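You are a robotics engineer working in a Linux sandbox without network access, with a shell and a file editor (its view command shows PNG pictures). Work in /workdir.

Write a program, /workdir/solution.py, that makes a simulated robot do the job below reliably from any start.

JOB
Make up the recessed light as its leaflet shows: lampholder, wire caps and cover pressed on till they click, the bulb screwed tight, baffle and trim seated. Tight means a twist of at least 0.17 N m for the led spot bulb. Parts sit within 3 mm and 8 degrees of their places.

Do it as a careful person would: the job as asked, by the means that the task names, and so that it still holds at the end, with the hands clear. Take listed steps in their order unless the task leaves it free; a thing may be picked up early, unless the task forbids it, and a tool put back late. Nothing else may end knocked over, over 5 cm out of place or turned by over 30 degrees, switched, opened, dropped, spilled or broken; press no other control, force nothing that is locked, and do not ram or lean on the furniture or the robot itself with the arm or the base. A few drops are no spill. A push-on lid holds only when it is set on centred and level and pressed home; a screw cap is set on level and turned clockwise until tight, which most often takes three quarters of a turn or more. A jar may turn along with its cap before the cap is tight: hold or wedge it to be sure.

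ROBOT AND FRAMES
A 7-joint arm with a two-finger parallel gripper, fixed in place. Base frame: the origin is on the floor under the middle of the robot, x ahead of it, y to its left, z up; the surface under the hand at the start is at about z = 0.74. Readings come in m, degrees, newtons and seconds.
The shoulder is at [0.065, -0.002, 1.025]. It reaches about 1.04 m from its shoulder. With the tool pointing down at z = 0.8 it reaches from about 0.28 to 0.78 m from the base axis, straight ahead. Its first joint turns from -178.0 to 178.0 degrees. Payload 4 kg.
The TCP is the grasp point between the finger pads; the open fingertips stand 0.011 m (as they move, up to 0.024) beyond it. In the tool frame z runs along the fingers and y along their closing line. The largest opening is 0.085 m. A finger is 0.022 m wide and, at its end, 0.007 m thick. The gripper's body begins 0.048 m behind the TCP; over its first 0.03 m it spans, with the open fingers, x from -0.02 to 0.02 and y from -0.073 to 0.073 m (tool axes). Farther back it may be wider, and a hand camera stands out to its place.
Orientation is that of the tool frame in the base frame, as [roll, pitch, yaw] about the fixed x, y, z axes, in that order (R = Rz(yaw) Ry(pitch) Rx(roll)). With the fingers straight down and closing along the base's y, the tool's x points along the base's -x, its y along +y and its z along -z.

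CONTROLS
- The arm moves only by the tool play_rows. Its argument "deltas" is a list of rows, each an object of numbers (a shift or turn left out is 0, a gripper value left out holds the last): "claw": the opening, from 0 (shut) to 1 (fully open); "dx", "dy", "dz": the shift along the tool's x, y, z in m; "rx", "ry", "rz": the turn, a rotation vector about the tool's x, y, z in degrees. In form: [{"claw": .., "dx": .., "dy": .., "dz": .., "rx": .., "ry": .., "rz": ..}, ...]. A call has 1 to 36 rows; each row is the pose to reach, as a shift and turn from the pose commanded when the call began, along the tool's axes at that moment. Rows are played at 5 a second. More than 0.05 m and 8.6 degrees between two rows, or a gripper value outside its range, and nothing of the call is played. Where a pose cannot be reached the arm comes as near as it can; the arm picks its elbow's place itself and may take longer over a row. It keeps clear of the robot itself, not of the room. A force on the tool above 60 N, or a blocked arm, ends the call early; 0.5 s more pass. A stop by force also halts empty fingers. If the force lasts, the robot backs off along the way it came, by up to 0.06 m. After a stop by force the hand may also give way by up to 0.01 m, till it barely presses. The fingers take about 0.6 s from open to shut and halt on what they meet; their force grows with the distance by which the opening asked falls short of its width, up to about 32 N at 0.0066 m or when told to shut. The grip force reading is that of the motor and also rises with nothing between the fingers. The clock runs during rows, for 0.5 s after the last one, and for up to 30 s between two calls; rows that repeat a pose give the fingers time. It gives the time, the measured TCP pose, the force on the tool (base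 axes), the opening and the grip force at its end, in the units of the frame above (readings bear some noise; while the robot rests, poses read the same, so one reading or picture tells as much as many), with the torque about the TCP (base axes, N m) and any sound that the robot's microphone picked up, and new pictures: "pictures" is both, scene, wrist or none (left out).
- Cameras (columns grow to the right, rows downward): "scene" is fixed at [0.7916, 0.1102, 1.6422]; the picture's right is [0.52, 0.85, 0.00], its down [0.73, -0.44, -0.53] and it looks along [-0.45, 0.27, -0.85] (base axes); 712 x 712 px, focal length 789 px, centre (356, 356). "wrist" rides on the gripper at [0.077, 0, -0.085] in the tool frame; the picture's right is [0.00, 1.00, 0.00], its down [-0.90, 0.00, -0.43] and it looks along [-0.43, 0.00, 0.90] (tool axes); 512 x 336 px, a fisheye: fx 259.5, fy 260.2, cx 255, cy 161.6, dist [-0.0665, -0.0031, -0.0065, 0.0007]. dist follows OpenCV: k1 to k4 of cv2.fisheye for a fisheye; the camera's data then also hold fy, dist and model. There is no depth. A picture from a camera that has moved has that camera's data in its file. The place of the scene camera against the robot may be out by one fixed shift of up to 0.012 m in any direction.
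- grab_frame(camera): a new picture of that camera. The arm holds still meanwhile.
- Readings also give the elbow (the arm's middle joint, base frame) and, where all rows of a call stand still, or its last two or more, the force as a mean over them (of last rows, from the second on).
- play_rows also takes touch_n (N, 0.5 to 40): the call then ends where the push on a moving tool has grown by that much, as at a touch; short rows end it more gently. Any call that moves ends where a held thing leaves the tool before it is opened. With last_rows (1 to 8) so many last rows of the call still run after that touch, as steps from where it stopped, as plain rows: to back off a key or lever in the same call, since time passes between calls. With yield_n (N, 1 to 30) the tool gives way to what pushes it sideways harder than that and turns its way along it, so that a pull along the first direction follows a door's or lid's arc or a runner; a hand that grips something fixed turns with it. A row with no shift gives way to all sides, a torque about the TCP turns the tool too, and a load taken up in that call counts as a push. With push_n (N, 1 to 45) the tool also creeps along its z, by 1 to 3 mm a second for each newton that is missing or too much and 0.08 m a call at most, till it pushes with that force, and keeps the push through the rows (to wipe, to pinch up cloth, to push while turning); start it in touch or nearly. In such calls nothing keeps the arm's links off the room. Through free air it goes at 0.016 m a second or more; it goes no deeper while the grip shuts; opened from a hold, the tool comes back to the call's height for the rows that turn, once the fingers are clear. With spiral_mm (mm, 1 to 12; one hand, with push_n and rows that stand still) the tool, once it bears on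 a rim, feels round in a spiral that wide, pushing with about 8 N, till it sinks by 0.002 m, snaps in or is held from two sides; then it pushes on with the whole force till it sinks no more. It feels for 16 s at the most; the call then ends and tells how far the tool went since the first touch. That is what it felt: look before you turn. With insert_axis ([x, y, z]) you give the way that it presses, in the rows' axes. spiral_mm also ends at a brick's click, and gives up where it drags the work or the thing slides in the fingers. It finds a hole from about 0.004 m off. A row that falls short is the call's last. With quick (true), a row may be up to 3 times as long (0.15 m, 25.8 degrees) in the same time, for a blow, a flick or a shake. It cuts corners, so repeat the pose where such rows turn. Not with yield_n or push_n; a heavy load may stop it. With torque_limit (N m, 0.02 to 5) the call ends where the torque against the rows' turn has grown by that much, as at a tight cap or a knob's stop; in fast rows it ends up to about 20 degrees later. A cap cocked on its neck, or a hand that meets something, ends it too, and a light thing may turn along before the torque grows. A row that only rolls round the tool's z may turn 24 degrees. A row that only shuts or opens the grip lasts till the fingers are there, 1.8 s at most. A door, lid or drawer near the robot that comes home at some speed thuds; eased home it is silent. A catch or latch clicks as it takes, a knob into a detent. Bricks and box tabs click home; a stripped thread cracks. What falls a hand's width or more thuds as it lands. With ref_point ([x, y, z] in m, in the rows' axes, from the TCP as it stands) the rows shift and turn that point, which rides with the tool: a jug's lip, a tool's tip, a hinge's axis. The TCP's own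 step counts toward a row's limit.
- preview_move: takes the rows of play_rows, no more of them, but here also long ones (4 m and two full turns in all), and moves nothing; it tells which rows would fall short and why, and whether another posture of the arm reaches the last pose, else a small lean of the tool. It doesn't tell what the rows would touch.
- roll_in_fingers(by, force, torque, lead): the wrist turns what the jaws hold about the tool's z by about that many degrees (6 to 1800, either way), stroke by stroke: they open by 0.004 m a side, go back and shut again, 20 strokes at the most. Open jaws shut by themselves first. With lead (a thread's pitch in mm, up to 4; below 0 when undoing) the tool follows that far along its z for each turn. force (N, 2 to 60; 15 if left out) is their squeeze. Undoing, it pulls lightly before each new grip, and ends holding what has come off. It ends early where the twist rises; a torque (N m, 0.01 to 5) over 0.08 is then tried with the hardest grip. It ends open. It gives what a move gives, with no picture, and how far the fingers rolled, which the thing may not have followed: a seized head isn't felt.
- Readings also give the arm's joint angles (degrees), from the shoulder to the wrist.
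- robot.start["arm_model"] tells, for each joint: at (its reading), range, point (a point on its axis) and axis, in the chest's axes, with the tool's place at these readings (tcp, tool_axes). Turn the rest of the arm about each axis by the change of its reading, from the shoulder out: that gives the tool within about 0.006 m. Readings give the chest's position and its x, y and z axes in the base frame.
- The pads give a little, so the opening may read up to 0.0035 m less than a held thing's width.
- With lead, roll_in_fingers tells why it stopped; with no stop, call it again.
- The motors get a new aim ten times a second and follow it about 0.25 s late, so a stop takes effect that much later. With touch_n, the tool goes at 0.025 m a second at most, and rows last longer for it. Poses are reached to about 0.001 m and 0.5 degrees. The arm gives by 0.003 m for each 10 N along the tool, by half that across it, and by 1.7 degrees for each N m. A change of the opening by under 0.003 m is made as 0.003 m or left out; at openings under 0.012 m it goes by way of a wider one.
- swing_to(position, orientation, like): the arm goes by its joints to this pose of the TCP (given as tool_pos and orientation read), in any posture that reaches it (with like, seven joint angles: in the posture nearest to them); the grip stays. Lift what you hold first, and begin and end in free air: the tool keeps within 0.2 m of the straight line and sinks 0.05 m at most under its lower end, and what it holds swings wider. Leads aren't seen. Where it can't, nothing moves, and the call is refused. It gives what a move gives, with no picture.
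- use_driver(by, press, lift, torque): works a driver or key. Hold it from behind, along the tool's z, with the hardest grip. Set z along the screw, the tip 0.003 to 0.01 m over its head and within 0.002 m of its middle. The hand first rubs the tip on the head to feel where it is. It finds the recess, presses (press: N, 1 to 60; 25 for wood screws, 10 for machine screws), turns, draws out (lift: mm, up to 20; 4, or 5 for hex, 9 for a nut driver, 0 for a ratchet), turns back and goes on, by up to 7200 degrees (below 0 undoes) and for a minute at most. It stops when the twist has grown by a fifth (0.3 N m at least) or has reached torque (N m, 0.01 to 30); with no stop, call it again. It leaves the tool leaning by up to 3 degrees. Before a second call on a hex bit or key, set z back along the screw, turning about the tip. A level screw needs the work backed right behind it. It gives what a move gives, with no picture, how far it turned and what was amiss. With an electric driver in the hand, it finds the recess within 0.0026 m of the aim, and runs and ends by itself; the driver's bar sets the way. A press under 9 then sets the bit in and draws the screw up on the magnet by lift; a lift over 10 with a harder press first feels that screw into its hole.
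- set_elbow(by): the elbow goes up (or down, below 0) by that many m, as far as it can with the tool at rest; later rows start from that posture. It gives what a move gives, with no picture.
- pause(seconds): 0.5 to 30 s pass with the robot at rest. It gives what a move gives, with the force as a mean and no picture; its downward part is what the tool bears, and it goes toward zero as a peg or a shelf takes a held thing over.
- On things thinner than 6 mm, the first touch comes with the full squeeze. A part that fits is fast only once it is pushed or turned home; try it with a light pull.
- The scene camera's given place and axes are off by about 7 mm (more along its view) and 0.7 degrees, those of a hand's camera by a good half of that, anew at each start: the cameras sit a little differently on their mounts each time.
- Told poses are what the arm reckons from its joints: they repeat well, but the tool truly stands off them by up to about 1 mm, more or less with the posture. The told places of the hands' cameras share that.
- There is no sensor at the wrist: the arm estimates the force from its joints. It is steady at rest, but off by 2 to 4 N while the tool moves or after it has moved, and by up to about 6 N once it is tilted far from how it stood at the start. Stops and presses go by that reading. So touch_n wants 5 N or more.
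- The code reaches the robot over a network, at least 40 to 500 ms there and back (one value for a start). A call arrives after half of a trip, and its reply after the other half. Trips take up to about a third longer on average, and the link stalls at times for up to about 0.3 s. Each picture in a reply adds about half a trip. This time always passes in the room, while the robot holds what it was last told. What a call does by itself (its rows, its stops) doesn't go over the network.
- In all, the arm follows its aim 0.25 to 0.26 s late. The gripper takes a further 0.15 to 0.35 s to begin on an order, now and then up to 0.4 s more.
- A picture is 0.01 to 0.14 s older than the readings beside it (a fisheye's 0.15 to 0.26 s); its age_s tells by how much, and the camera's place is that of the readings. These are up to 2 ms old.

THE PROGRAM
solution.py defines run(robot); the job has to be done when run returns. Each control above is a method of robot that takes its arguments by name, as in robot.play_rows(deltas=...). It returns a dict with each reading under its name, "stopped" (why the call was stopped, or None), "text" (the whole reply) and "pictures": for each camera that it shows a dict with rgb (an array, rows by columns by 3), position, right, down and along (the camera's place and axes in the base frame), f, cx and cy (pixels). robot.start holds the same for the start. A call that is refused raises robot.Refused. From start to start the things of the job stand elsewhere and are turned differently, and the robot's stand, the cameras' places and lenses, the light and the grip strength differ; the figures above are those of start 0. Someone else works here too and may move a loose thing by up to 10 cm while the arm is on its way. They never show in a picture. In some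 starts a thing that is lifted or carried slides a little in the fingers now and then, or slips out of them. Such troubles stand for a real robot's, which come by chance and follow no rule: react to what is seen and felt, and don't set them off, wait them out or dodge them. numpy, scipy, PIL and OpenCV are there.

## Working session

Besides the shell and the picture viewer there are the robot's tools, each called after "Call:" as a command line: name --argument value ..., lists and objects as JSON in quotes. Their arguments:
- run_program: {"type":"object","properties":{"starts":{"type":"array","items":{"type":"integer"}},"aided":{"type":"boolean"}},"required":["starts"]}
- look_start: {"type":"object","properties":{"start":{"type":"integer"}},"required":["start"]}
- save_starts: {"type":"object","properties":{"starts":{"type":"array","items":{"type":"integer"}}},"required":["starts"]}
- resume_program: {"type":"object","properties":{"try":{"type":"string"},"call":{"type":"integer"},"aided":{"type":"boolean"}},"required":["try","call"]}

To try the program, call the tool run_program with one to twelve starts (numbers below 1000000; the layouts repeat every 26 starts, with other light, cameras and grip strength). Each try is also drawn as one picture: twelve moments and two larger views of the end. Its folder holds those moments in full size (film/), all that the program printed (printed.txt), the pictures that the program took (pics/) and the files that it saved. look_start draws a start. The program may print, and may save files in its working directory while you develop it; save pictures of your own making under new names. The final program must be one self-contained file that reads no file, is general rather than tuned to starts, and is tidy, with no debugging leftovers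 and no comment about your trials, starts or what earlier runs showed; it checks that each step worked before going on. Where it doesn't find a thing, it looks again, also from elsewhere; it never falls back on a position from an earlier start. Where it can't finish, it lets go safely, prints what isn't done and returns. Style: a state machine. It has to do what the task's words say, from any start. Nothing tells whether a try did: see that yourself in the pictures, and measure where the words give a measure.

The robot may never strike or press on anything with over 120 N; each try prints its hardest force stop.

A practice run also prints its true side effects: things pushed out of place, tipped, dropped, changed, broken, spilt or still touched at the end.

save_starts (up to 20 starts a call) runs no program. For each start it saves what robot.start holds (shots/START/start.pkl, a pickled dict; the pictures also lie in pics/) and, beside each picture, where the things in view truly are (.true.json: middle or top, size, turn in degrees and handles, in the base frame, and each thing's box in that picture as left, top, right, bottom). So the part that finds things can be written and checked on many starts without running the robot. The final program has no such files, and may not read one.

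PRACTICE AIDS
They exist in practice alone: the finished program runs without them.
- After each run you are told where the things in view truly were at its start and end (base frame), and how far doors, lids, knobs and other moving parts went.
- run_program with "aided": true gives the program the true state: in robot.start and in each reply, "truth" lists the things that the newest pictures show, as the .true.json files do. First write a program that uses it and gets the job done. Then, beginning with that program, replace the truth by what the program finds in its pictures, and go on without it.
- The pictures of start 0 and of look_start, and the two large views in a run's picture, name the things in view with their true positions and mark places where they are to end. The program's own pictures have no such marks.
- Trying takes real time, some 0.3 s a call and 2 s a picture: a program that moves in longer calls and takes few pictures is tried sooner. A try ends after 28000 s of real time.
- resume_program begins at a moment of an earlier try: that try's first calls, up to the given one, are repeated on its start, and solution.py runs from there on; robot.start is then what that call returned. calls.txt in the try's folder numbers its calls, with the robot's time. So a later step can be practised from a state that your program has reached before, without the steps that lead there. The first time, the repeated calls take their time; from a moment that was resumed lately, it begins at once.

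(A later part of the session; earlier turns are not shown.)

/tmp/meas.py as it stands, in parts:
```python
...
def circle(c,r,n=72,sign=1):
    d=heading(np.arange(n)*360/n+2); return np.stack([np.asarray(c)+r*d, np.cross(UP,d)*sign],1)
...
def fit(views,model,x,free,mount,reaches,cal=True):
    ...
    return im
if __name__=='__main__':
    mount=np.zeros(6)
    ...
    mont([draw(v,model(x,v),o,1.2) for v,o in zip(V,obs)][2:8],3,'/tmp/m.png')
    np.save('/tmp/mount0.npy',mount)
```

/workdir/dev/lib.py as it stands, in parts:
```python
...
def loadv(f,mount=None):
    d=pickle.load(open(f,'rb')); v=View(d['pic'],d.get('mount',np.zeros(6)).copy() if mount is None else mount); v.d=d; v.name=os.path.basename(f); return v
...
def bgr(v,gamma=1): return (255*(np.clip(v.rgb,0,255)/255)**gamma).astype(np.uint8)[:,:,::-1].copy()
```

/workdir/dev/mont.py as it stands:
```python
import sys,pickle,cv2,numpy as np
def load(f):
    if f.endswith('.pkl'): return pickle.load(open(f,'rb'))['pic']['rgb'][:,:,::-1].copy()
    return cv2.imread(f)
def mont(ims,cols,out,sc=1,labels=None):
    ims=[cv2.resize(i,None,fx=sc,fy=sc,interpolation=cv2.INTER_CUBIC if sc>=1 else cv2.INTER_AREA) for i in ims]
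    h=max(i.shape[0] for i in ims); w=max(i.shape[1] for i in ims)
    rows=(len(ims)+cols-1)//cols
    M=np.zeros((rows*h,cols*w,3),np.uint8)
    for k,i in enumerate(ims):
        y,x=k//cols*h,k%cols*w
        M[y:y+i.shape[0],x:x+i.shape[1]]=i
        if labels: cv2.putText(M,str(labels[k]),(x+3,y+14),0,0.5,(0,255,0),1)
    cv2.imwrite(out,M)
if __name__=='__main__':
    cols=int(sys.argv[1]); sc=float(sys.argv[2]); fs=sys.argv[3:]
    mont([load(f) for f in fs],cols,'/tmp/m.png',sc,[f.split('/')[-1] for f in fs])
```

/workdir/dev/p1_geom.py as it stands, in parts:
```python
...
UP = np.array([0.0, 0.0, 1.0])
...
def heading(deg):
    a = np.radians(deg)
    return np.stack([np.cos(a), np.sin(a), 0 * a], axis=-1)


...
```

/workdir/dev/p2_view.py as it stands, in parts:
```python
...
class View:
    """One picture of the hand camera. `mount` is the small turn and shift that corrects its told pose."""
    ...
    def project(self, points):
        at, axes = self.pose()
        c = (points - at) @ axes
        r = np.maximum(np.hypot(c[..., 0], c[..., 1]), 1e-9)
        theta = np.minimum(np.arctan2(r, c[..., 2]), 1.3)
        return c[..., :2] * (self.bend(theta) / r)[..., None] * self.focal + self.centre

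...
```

View /tmp/m.png

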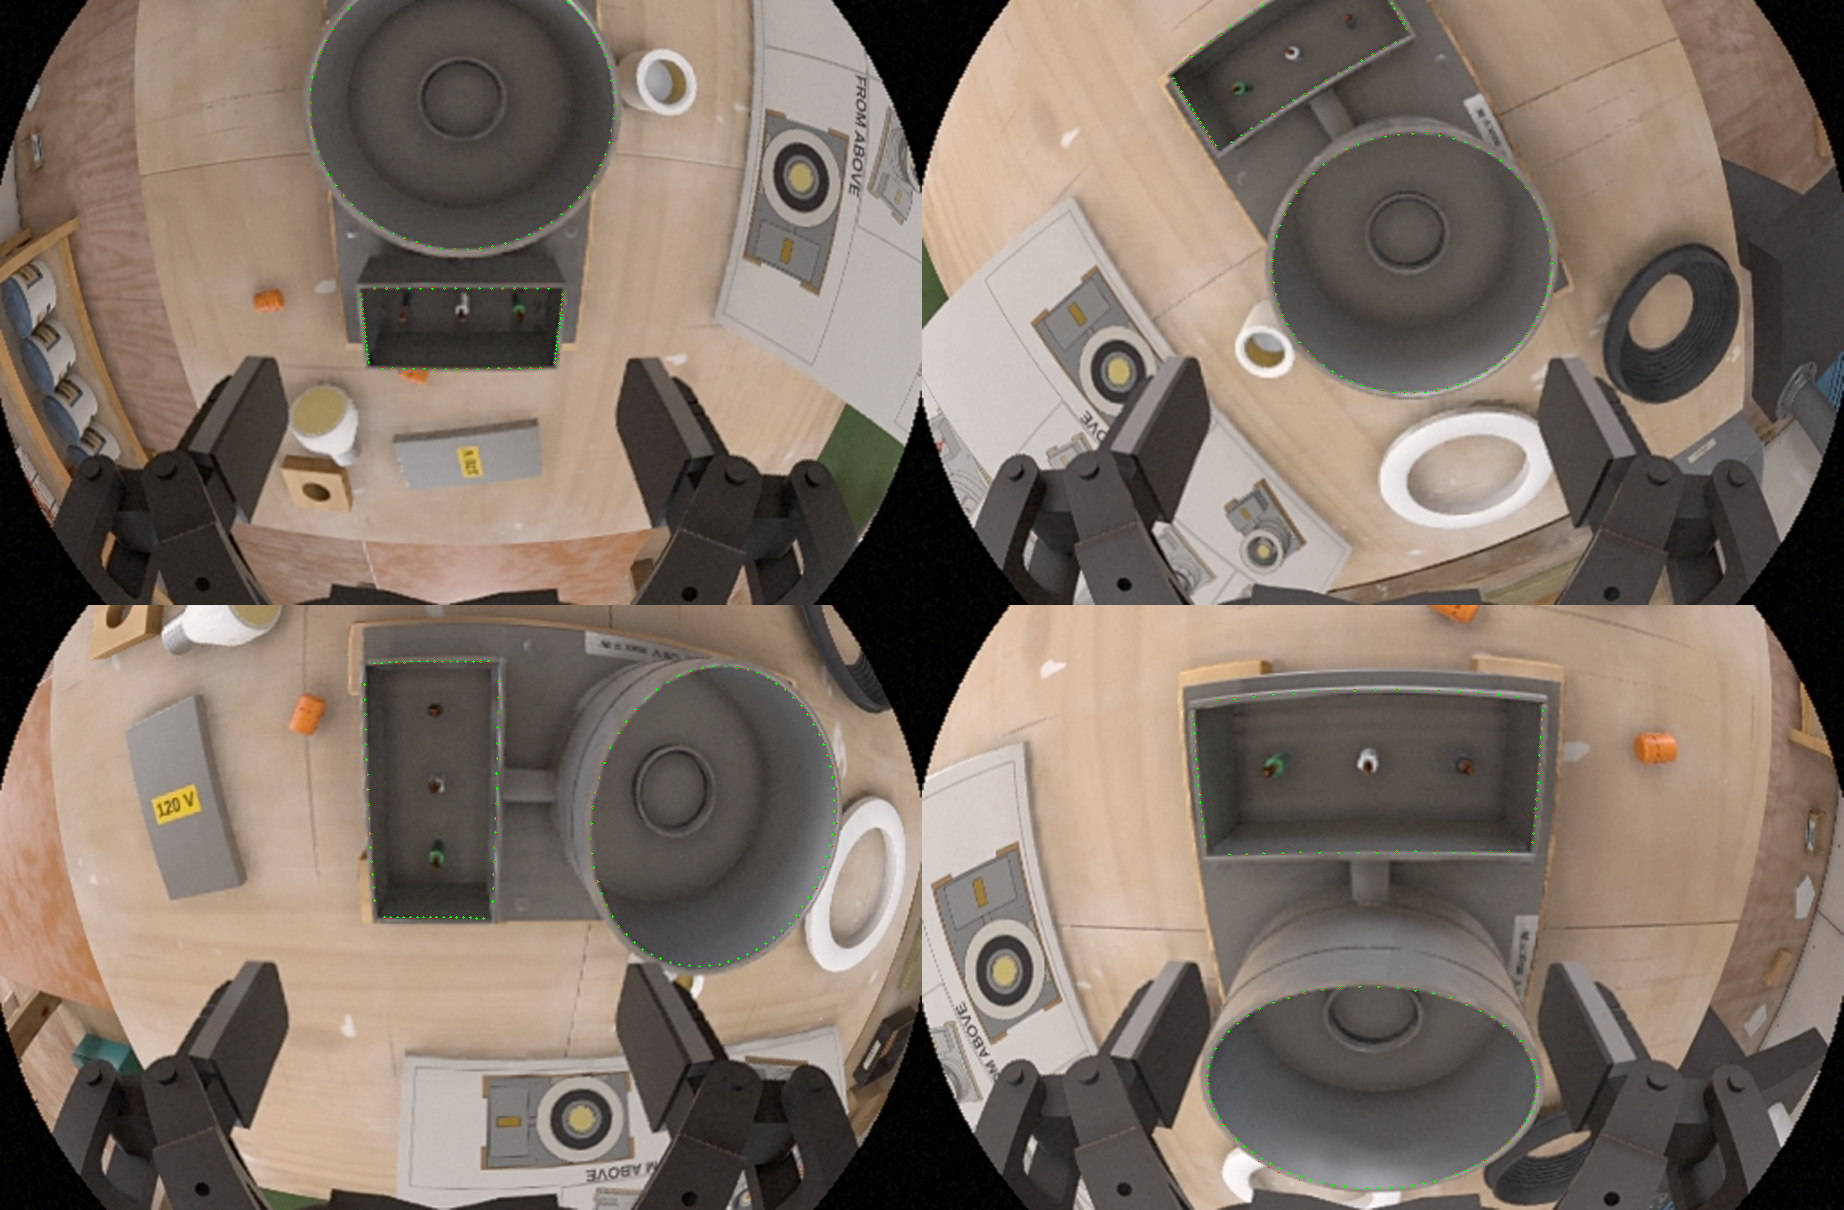

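```bash
cd /workdir; cat > /tmp/meas3.py <<'EOF'
exec(open('/tmp/meas.py').read().split("if __name__")[0])
mount=np.load('/tmp/mount0.npy')
L=lambda f: loadv(glob.glob('runs/'+f+'*.pkl')[0],mount)
def plane(v,o,a,b,ra,rb,res,grid=0.01,gamma=0.6):
    A,B=np.meshgrid(np.arange(ra[0],ra[1],res),np.arange(rb[1],rb[0],-res))
    uv=v.project(np.asarray(o)+A[...,None]*np.asarray(a)+B[...,None]*np.asarray(b)).astype(np.float32)
    im=cv2.remap(bgr(v,gamma),uv[...,0],uv[...,1],cv2.INTER_CUBIC)
    for k in np.arange(np.ceil(ra[0]/grid),ra[1]/grid-1e-6):
        x=min(int((k*grid-ra[0])/res),im.shape[1]-1); im[::5,x]=(255,255,0); cv2.putText(im,f'{k*grid*1000:.0f}',(x,im.shape[0]-4),0,0.4,(0,255,0))
    for k in np.arange(np.ceil(rb[0]/grid),rb[1]/grid-1e-6):
        y=min(int((rb[1]-k*grid)/res),im.shape[0]-1); im[y,::5]=(255,255,0); cv2.putText(im,f'{k*grid*1000:.0f}',(0,y),0,0.4,(0,255,0))
    return im
X,Y=np.eye(3)[:2]
if __name__=='__main__':
  ims=[plane(L('005_start0/v001'),[0.4788,0.5203,0],Y,UP,(-.06,.06),(0.75,0.81),0.0002),
  plane(L('003_start0/box2'),[0.4788,0.5203,0],Y,UP,(-.06,.06),(0.75,0.81),0.0002),
  plane(L('005_start0/v009'),[0.4788,0.5203,0],X,UP,(-.06,.06),(0.75,0.81),0.0002),
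  plane(L('005_start0/v008'),[0.4788,0.5203,0.79],Y,X,(-.06,.06),(-.03,.03),0.0002),
  plane(L('005_start0/v006'),[0.4788,0.5203,0.79],Y,X,(-.06,.06),(-.03,.03),0.0002),
  plane(L('005_start0/v007'),[0.4788,0.5203,0.79],Y,X,(-.06,.06),(-.03,.03),0.0002),
  plane(L('005_start0/v009'),[0.36,0.44,0],X,UP,(-.12,.18),(0.72,0.87),0.0005,0.02),
  plane(L('005_start0/v003'),[0.36,0.52,0.76],X,Y,(-.12,.18),(-.10,.10),0.0005,0.02),
  plane(L('005_start0/v006'),[0.36,0.52,0.76],X,Y,(-.12,.18),(-.10,.10),0.0005,0.02)]
  mont(ims,3,'/tmp/m.png')
  V=[loadv(f,mount) for f in sorted(glob.glob('runs/005_start0/v00[1-7]*.pkl')+glob.glob('runs/003_start0/can*.pkl'))]
  x=dict(cx=.36,cy=.5203,z=.767,r=.0205)
  x,obs=fit(V,lambda x,v: circle([x['cx'],x['cy'],x['z']],x['r']),x,list(x),mount,[4,3,2],cal=False)
  x=dict(cx=.36,cy=.5203,z=.767,r=.023)
  x,obs=fit(V,lambda x,v: circle([x['cx'],x['cy'],x['z']],x['r'],sign=-1),x,list(x),mount,[3,2],cal=False)
EOF
python3 /tmp/meas3.py
```

```text
n 629 med 0.259 mount [ 0.1676  0.0969 -0.0137] [1.7095 5.7225 7.7066]
{'cx': 0.3597, 'cy': 0.5203, 'z': 0.7701, 'r': 0.0213}
n 648 med 0.215 mount [ 0.1676  0.0969 -0.0137] [1.7095 5.7225 7.7066]
{'cx': 0.3596, 'cy': 0.5203, 'z': 0.7711, 'r': 0.0236}
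```

View /tmp/m.png

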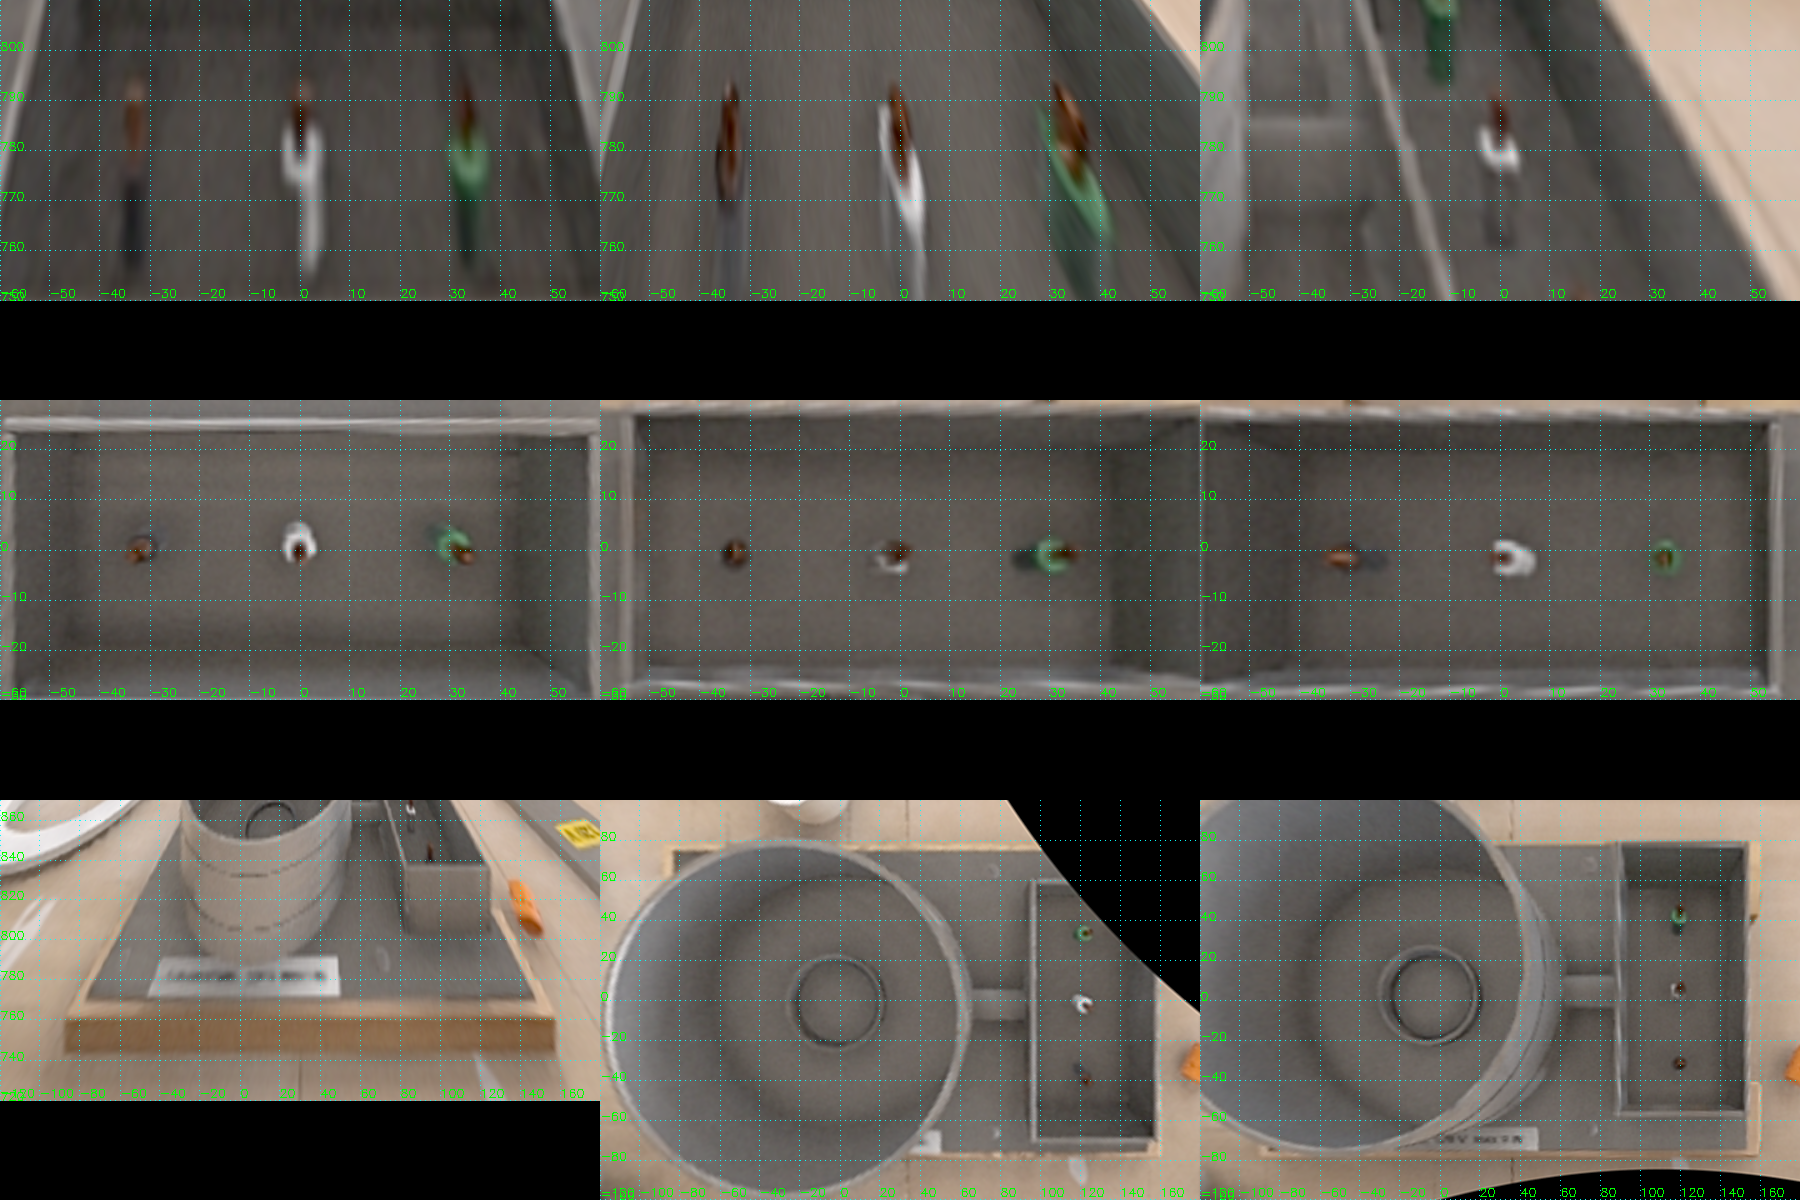

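```bash
cd /workdir; cat > /tmp/meas4.py <<'EOF'
exec(open('/tmp/meas3.py').read().split("if __name__")[0])
ax=heading(190)*np.sin(np.radians(74))+UP*np.cos(np.radians(74)); side=heading(100); c=np.array([.597,.422,.760])
ims=[plane(L('003_start0/bulb'),c,ax,side,(-.045,.045),(-.035,.035),0.00015,gamma=1),
plane(L('006_start0/v042'),c,ax,side,(-.045,.045),(-.035,.035),0.00015,gamma=1),
plane(L('006_start0/v041'),c,ax,side,(-.045,.045),(-.035,.035),0.00015,gamma=1),
plane(L('006_start0/v044'),[.672,.39,.76],X,Y,(-.045,.045),(-.035,.035),0.00015,gamma=1),
plane(L('003_start0/bulb'),[.672,.39,.76],X,Y,(-.045,.045),(-.035,.035),0.00015,gamma=1),
plane(L('006_start0/v047'),[.489,.387,.747],heading(100),heading(190),(-.018,.018),(-.014,.014),0.00006,0.002,gamma=1),
plane(L('005_start0/v019'),[.341,.632,.778],X,Y,(-.045,.045),(-.035,.035),0.00015,gamma=1),
plane(L('006_start0/v045'),[.633,.527,.751],heading(99),heading(189),(-.072,.072),(-.056,.056),0.00024,gamma=1),
plane(L('005_start0/v017'),[.198,.374,0],heading(210),UP,(-.075,.075),(.72,.83),0.00025,gamma=0.5)]
mont(ims,3,'/tmp/m.png')
V=[L(k) for k in ('006_start0/v044','003_start0/bulb','006_start0/v041','006_start0/v042','006_start0/v043')]
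x=dict(cx=.672,cy=.39,z=.76,r=.014)
x,obs=fit(V,lambda x,v: circle([x['cx'],x['cy'],x['z']],x['r']),x,list(x),mount,[8,4,2],cal=False)
V=[L(k) for k in ('005_start0/v018','005_start0/v019','005_start0/v001','005_start0/v011')]
x=dict(cx=.341,cy=.632,z=.778,r=.014)
x,obs=fit(V,lambda x,v: circle([x['cx'],x['cy'],x['z']],x['r']),x,list(x),mount,[4,2],cal=False)
EOF
python3 /tmp/meas4.py
```

```text
Traceback (most recent call last):
  File "/tmp/meas4.py", line 1, in <module>
    exec(open('/tmp/meas3.py').read().split("if __name__")[0])
    ~~~~^^^^^^^^^^^^^^^^^^^^^^^^^^^^^^^^^^^^^^^^^^^^^^^^^^^^^^
  File "<string>", line 1
    exec(open('/tmp/meas.py').read().split("
                                           ^
SyntaxError: unterminated string literal (detected at line 1)
```

View /tmp/m.png

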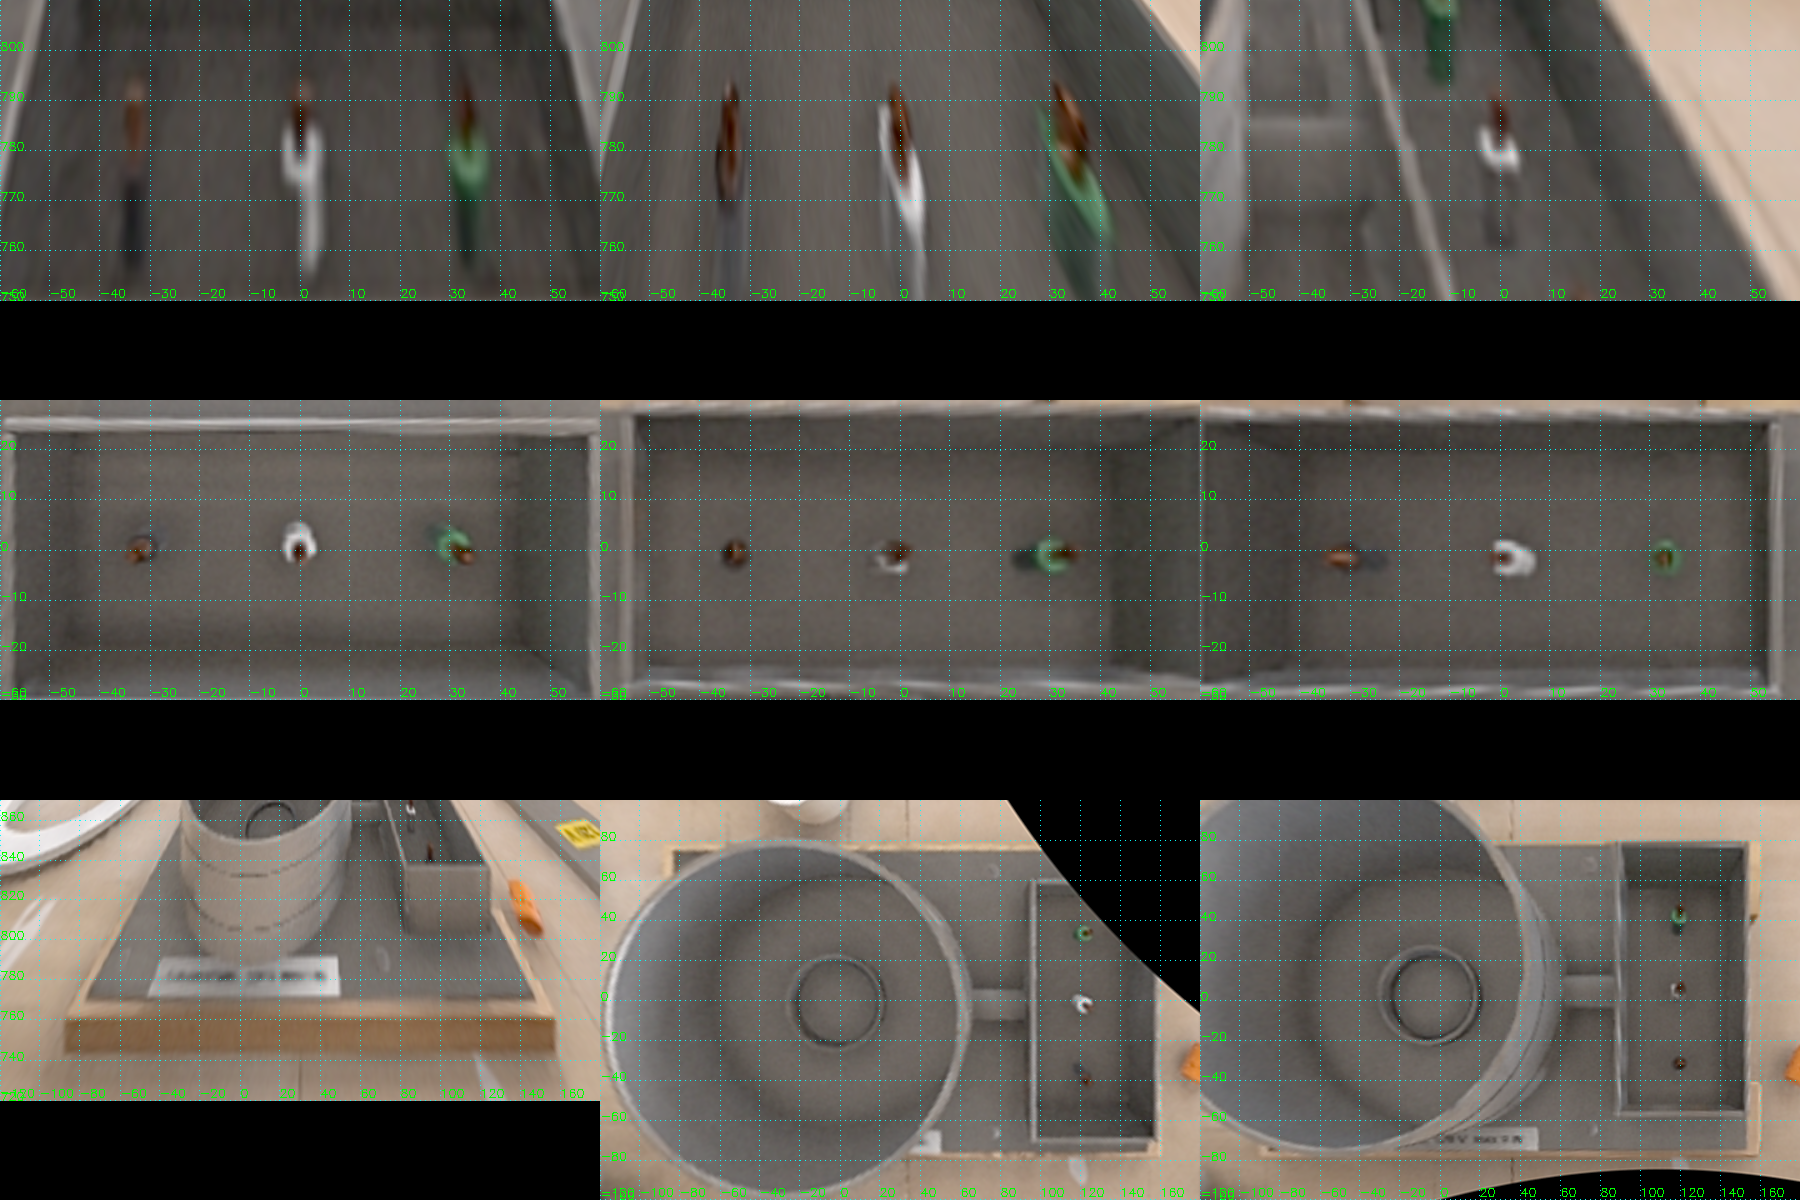

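```bash
cd /workdir; cp /tmp/meas.py dev/meas.py; sed -i '1s/.*/import sys; sys.path.insert(0,"\/workdir\/dev"); from meas import */' /tmp/meas3.py; cp /tmp/meas3.py dev/meas3.py; sed -i '1s/.*/import sys; sys.path.insert(0,"\/workdir\/dev"); from meas3 import */' /tmp/meas4.py; python3 /tmp/meas4.py
```

```text
n 221 med 0.297 mount [ 0.1676  0.0969 -0.0137] [1.7095 5.7225 7.7066]
{'cx': 0.6746, 'cy': 0.3902, 'z': 0.76, 'r': 0.0137}
n 283 med 0.215 mount [ 0.1676  0.0969 -0.0137] [1.7095 5.7225 7.7066]
{'cx': 0.3413, 'cy': 0.6324, 'z': 0.7785, 'r': 0.0134}
```

View /tmp/m.png

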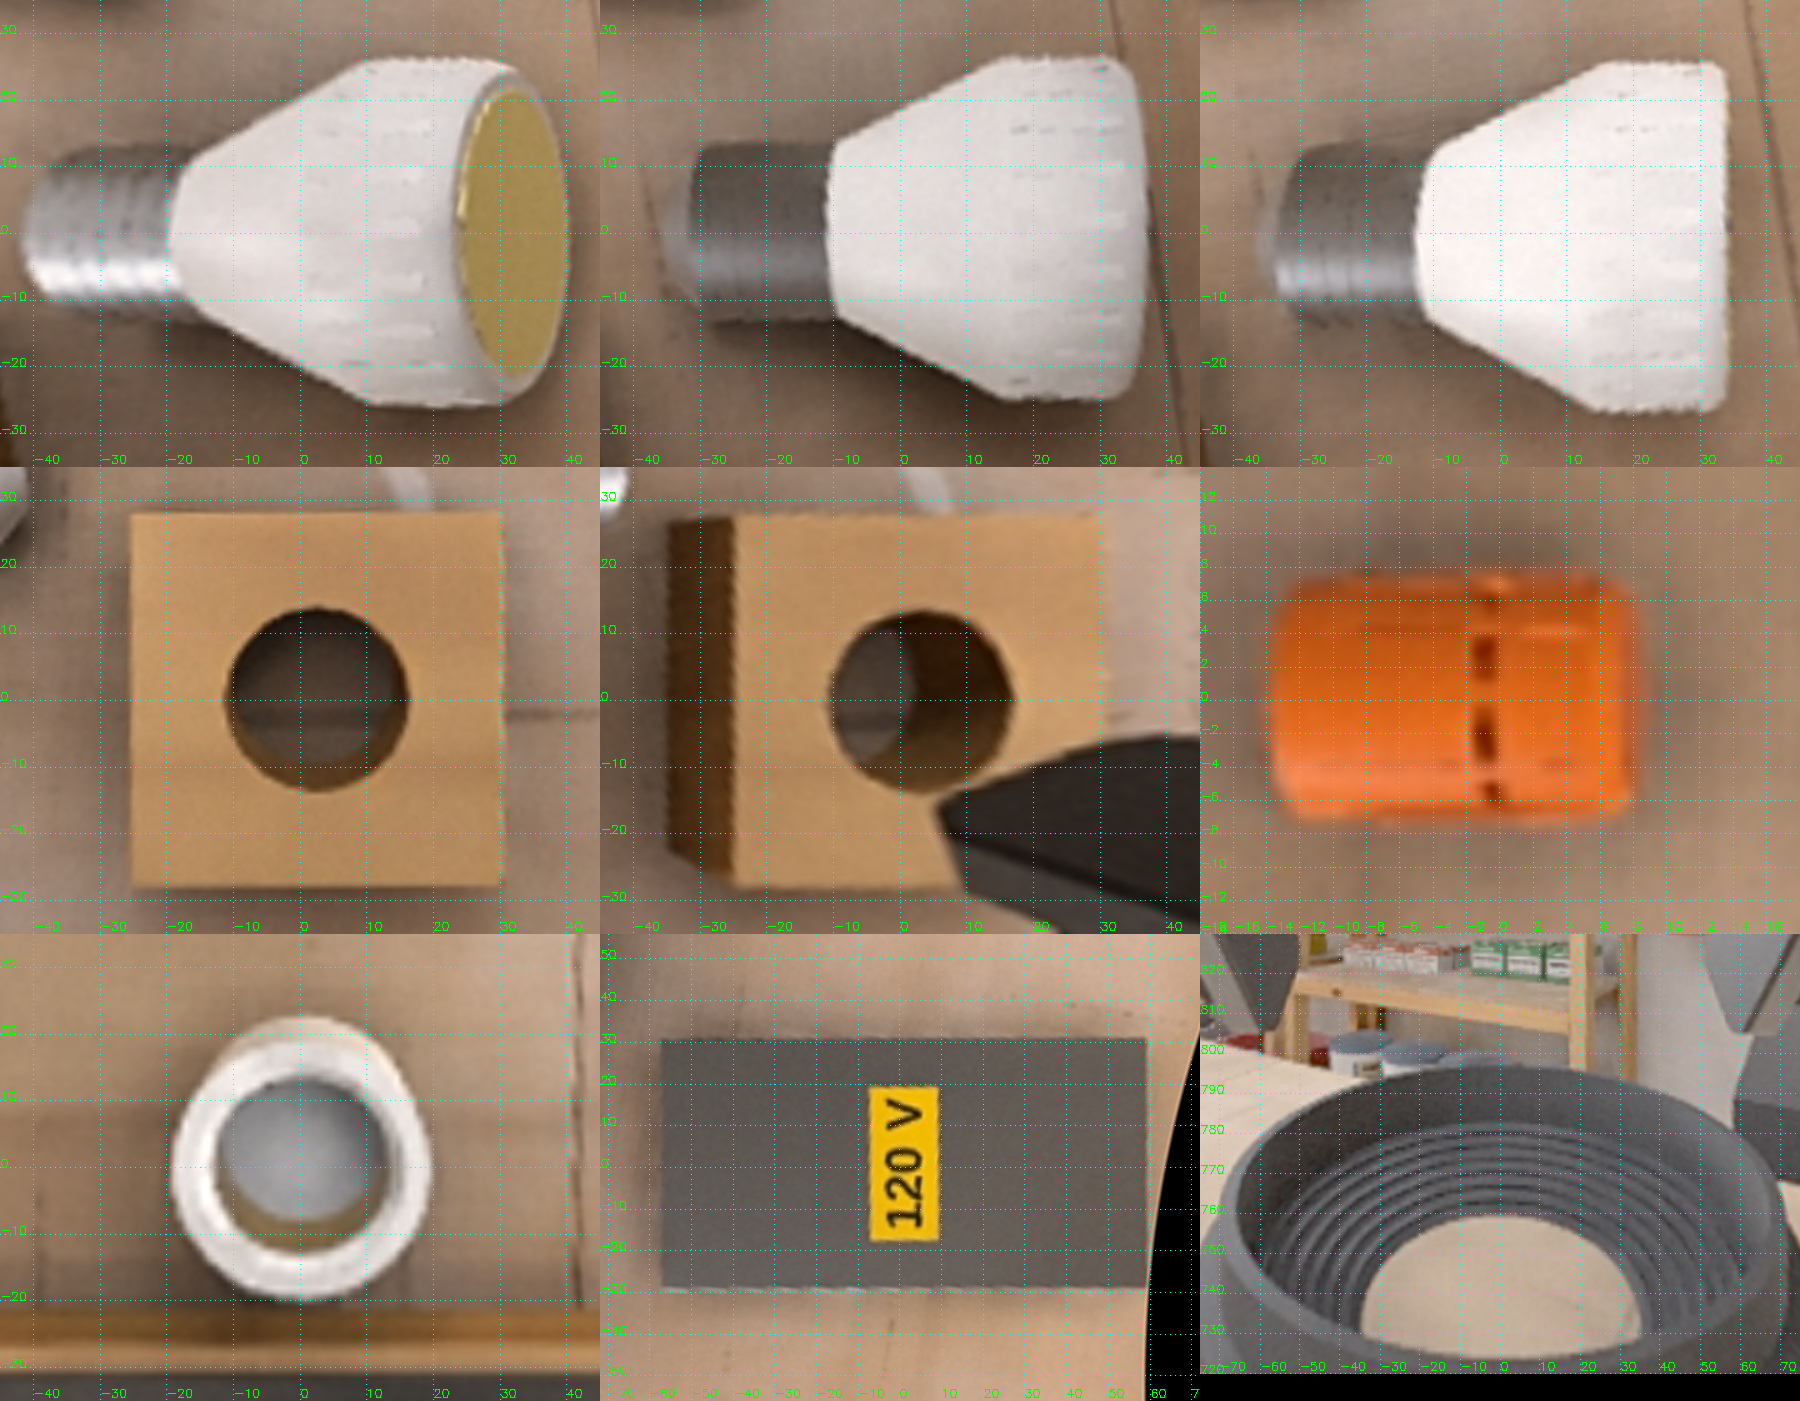

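```bash
cd /workdir; cat > /tmp/a.py <<'EOF'
import sys,json; sys.path.insert(0,'dev')
from lib import *
ims=[]
for i in list(range(0,26)):
    s=pickle.load(open(f'shots/{i}/start.pkl','rb')); v=View(s['pictures']['wrist'],np.zeros(6))
    ims.append(bgr(v))
mont(ims[:25],5,'/tmp/m.png',0.72)
EOF
python3 /tmp/a.py
```

```text
(no output)
```

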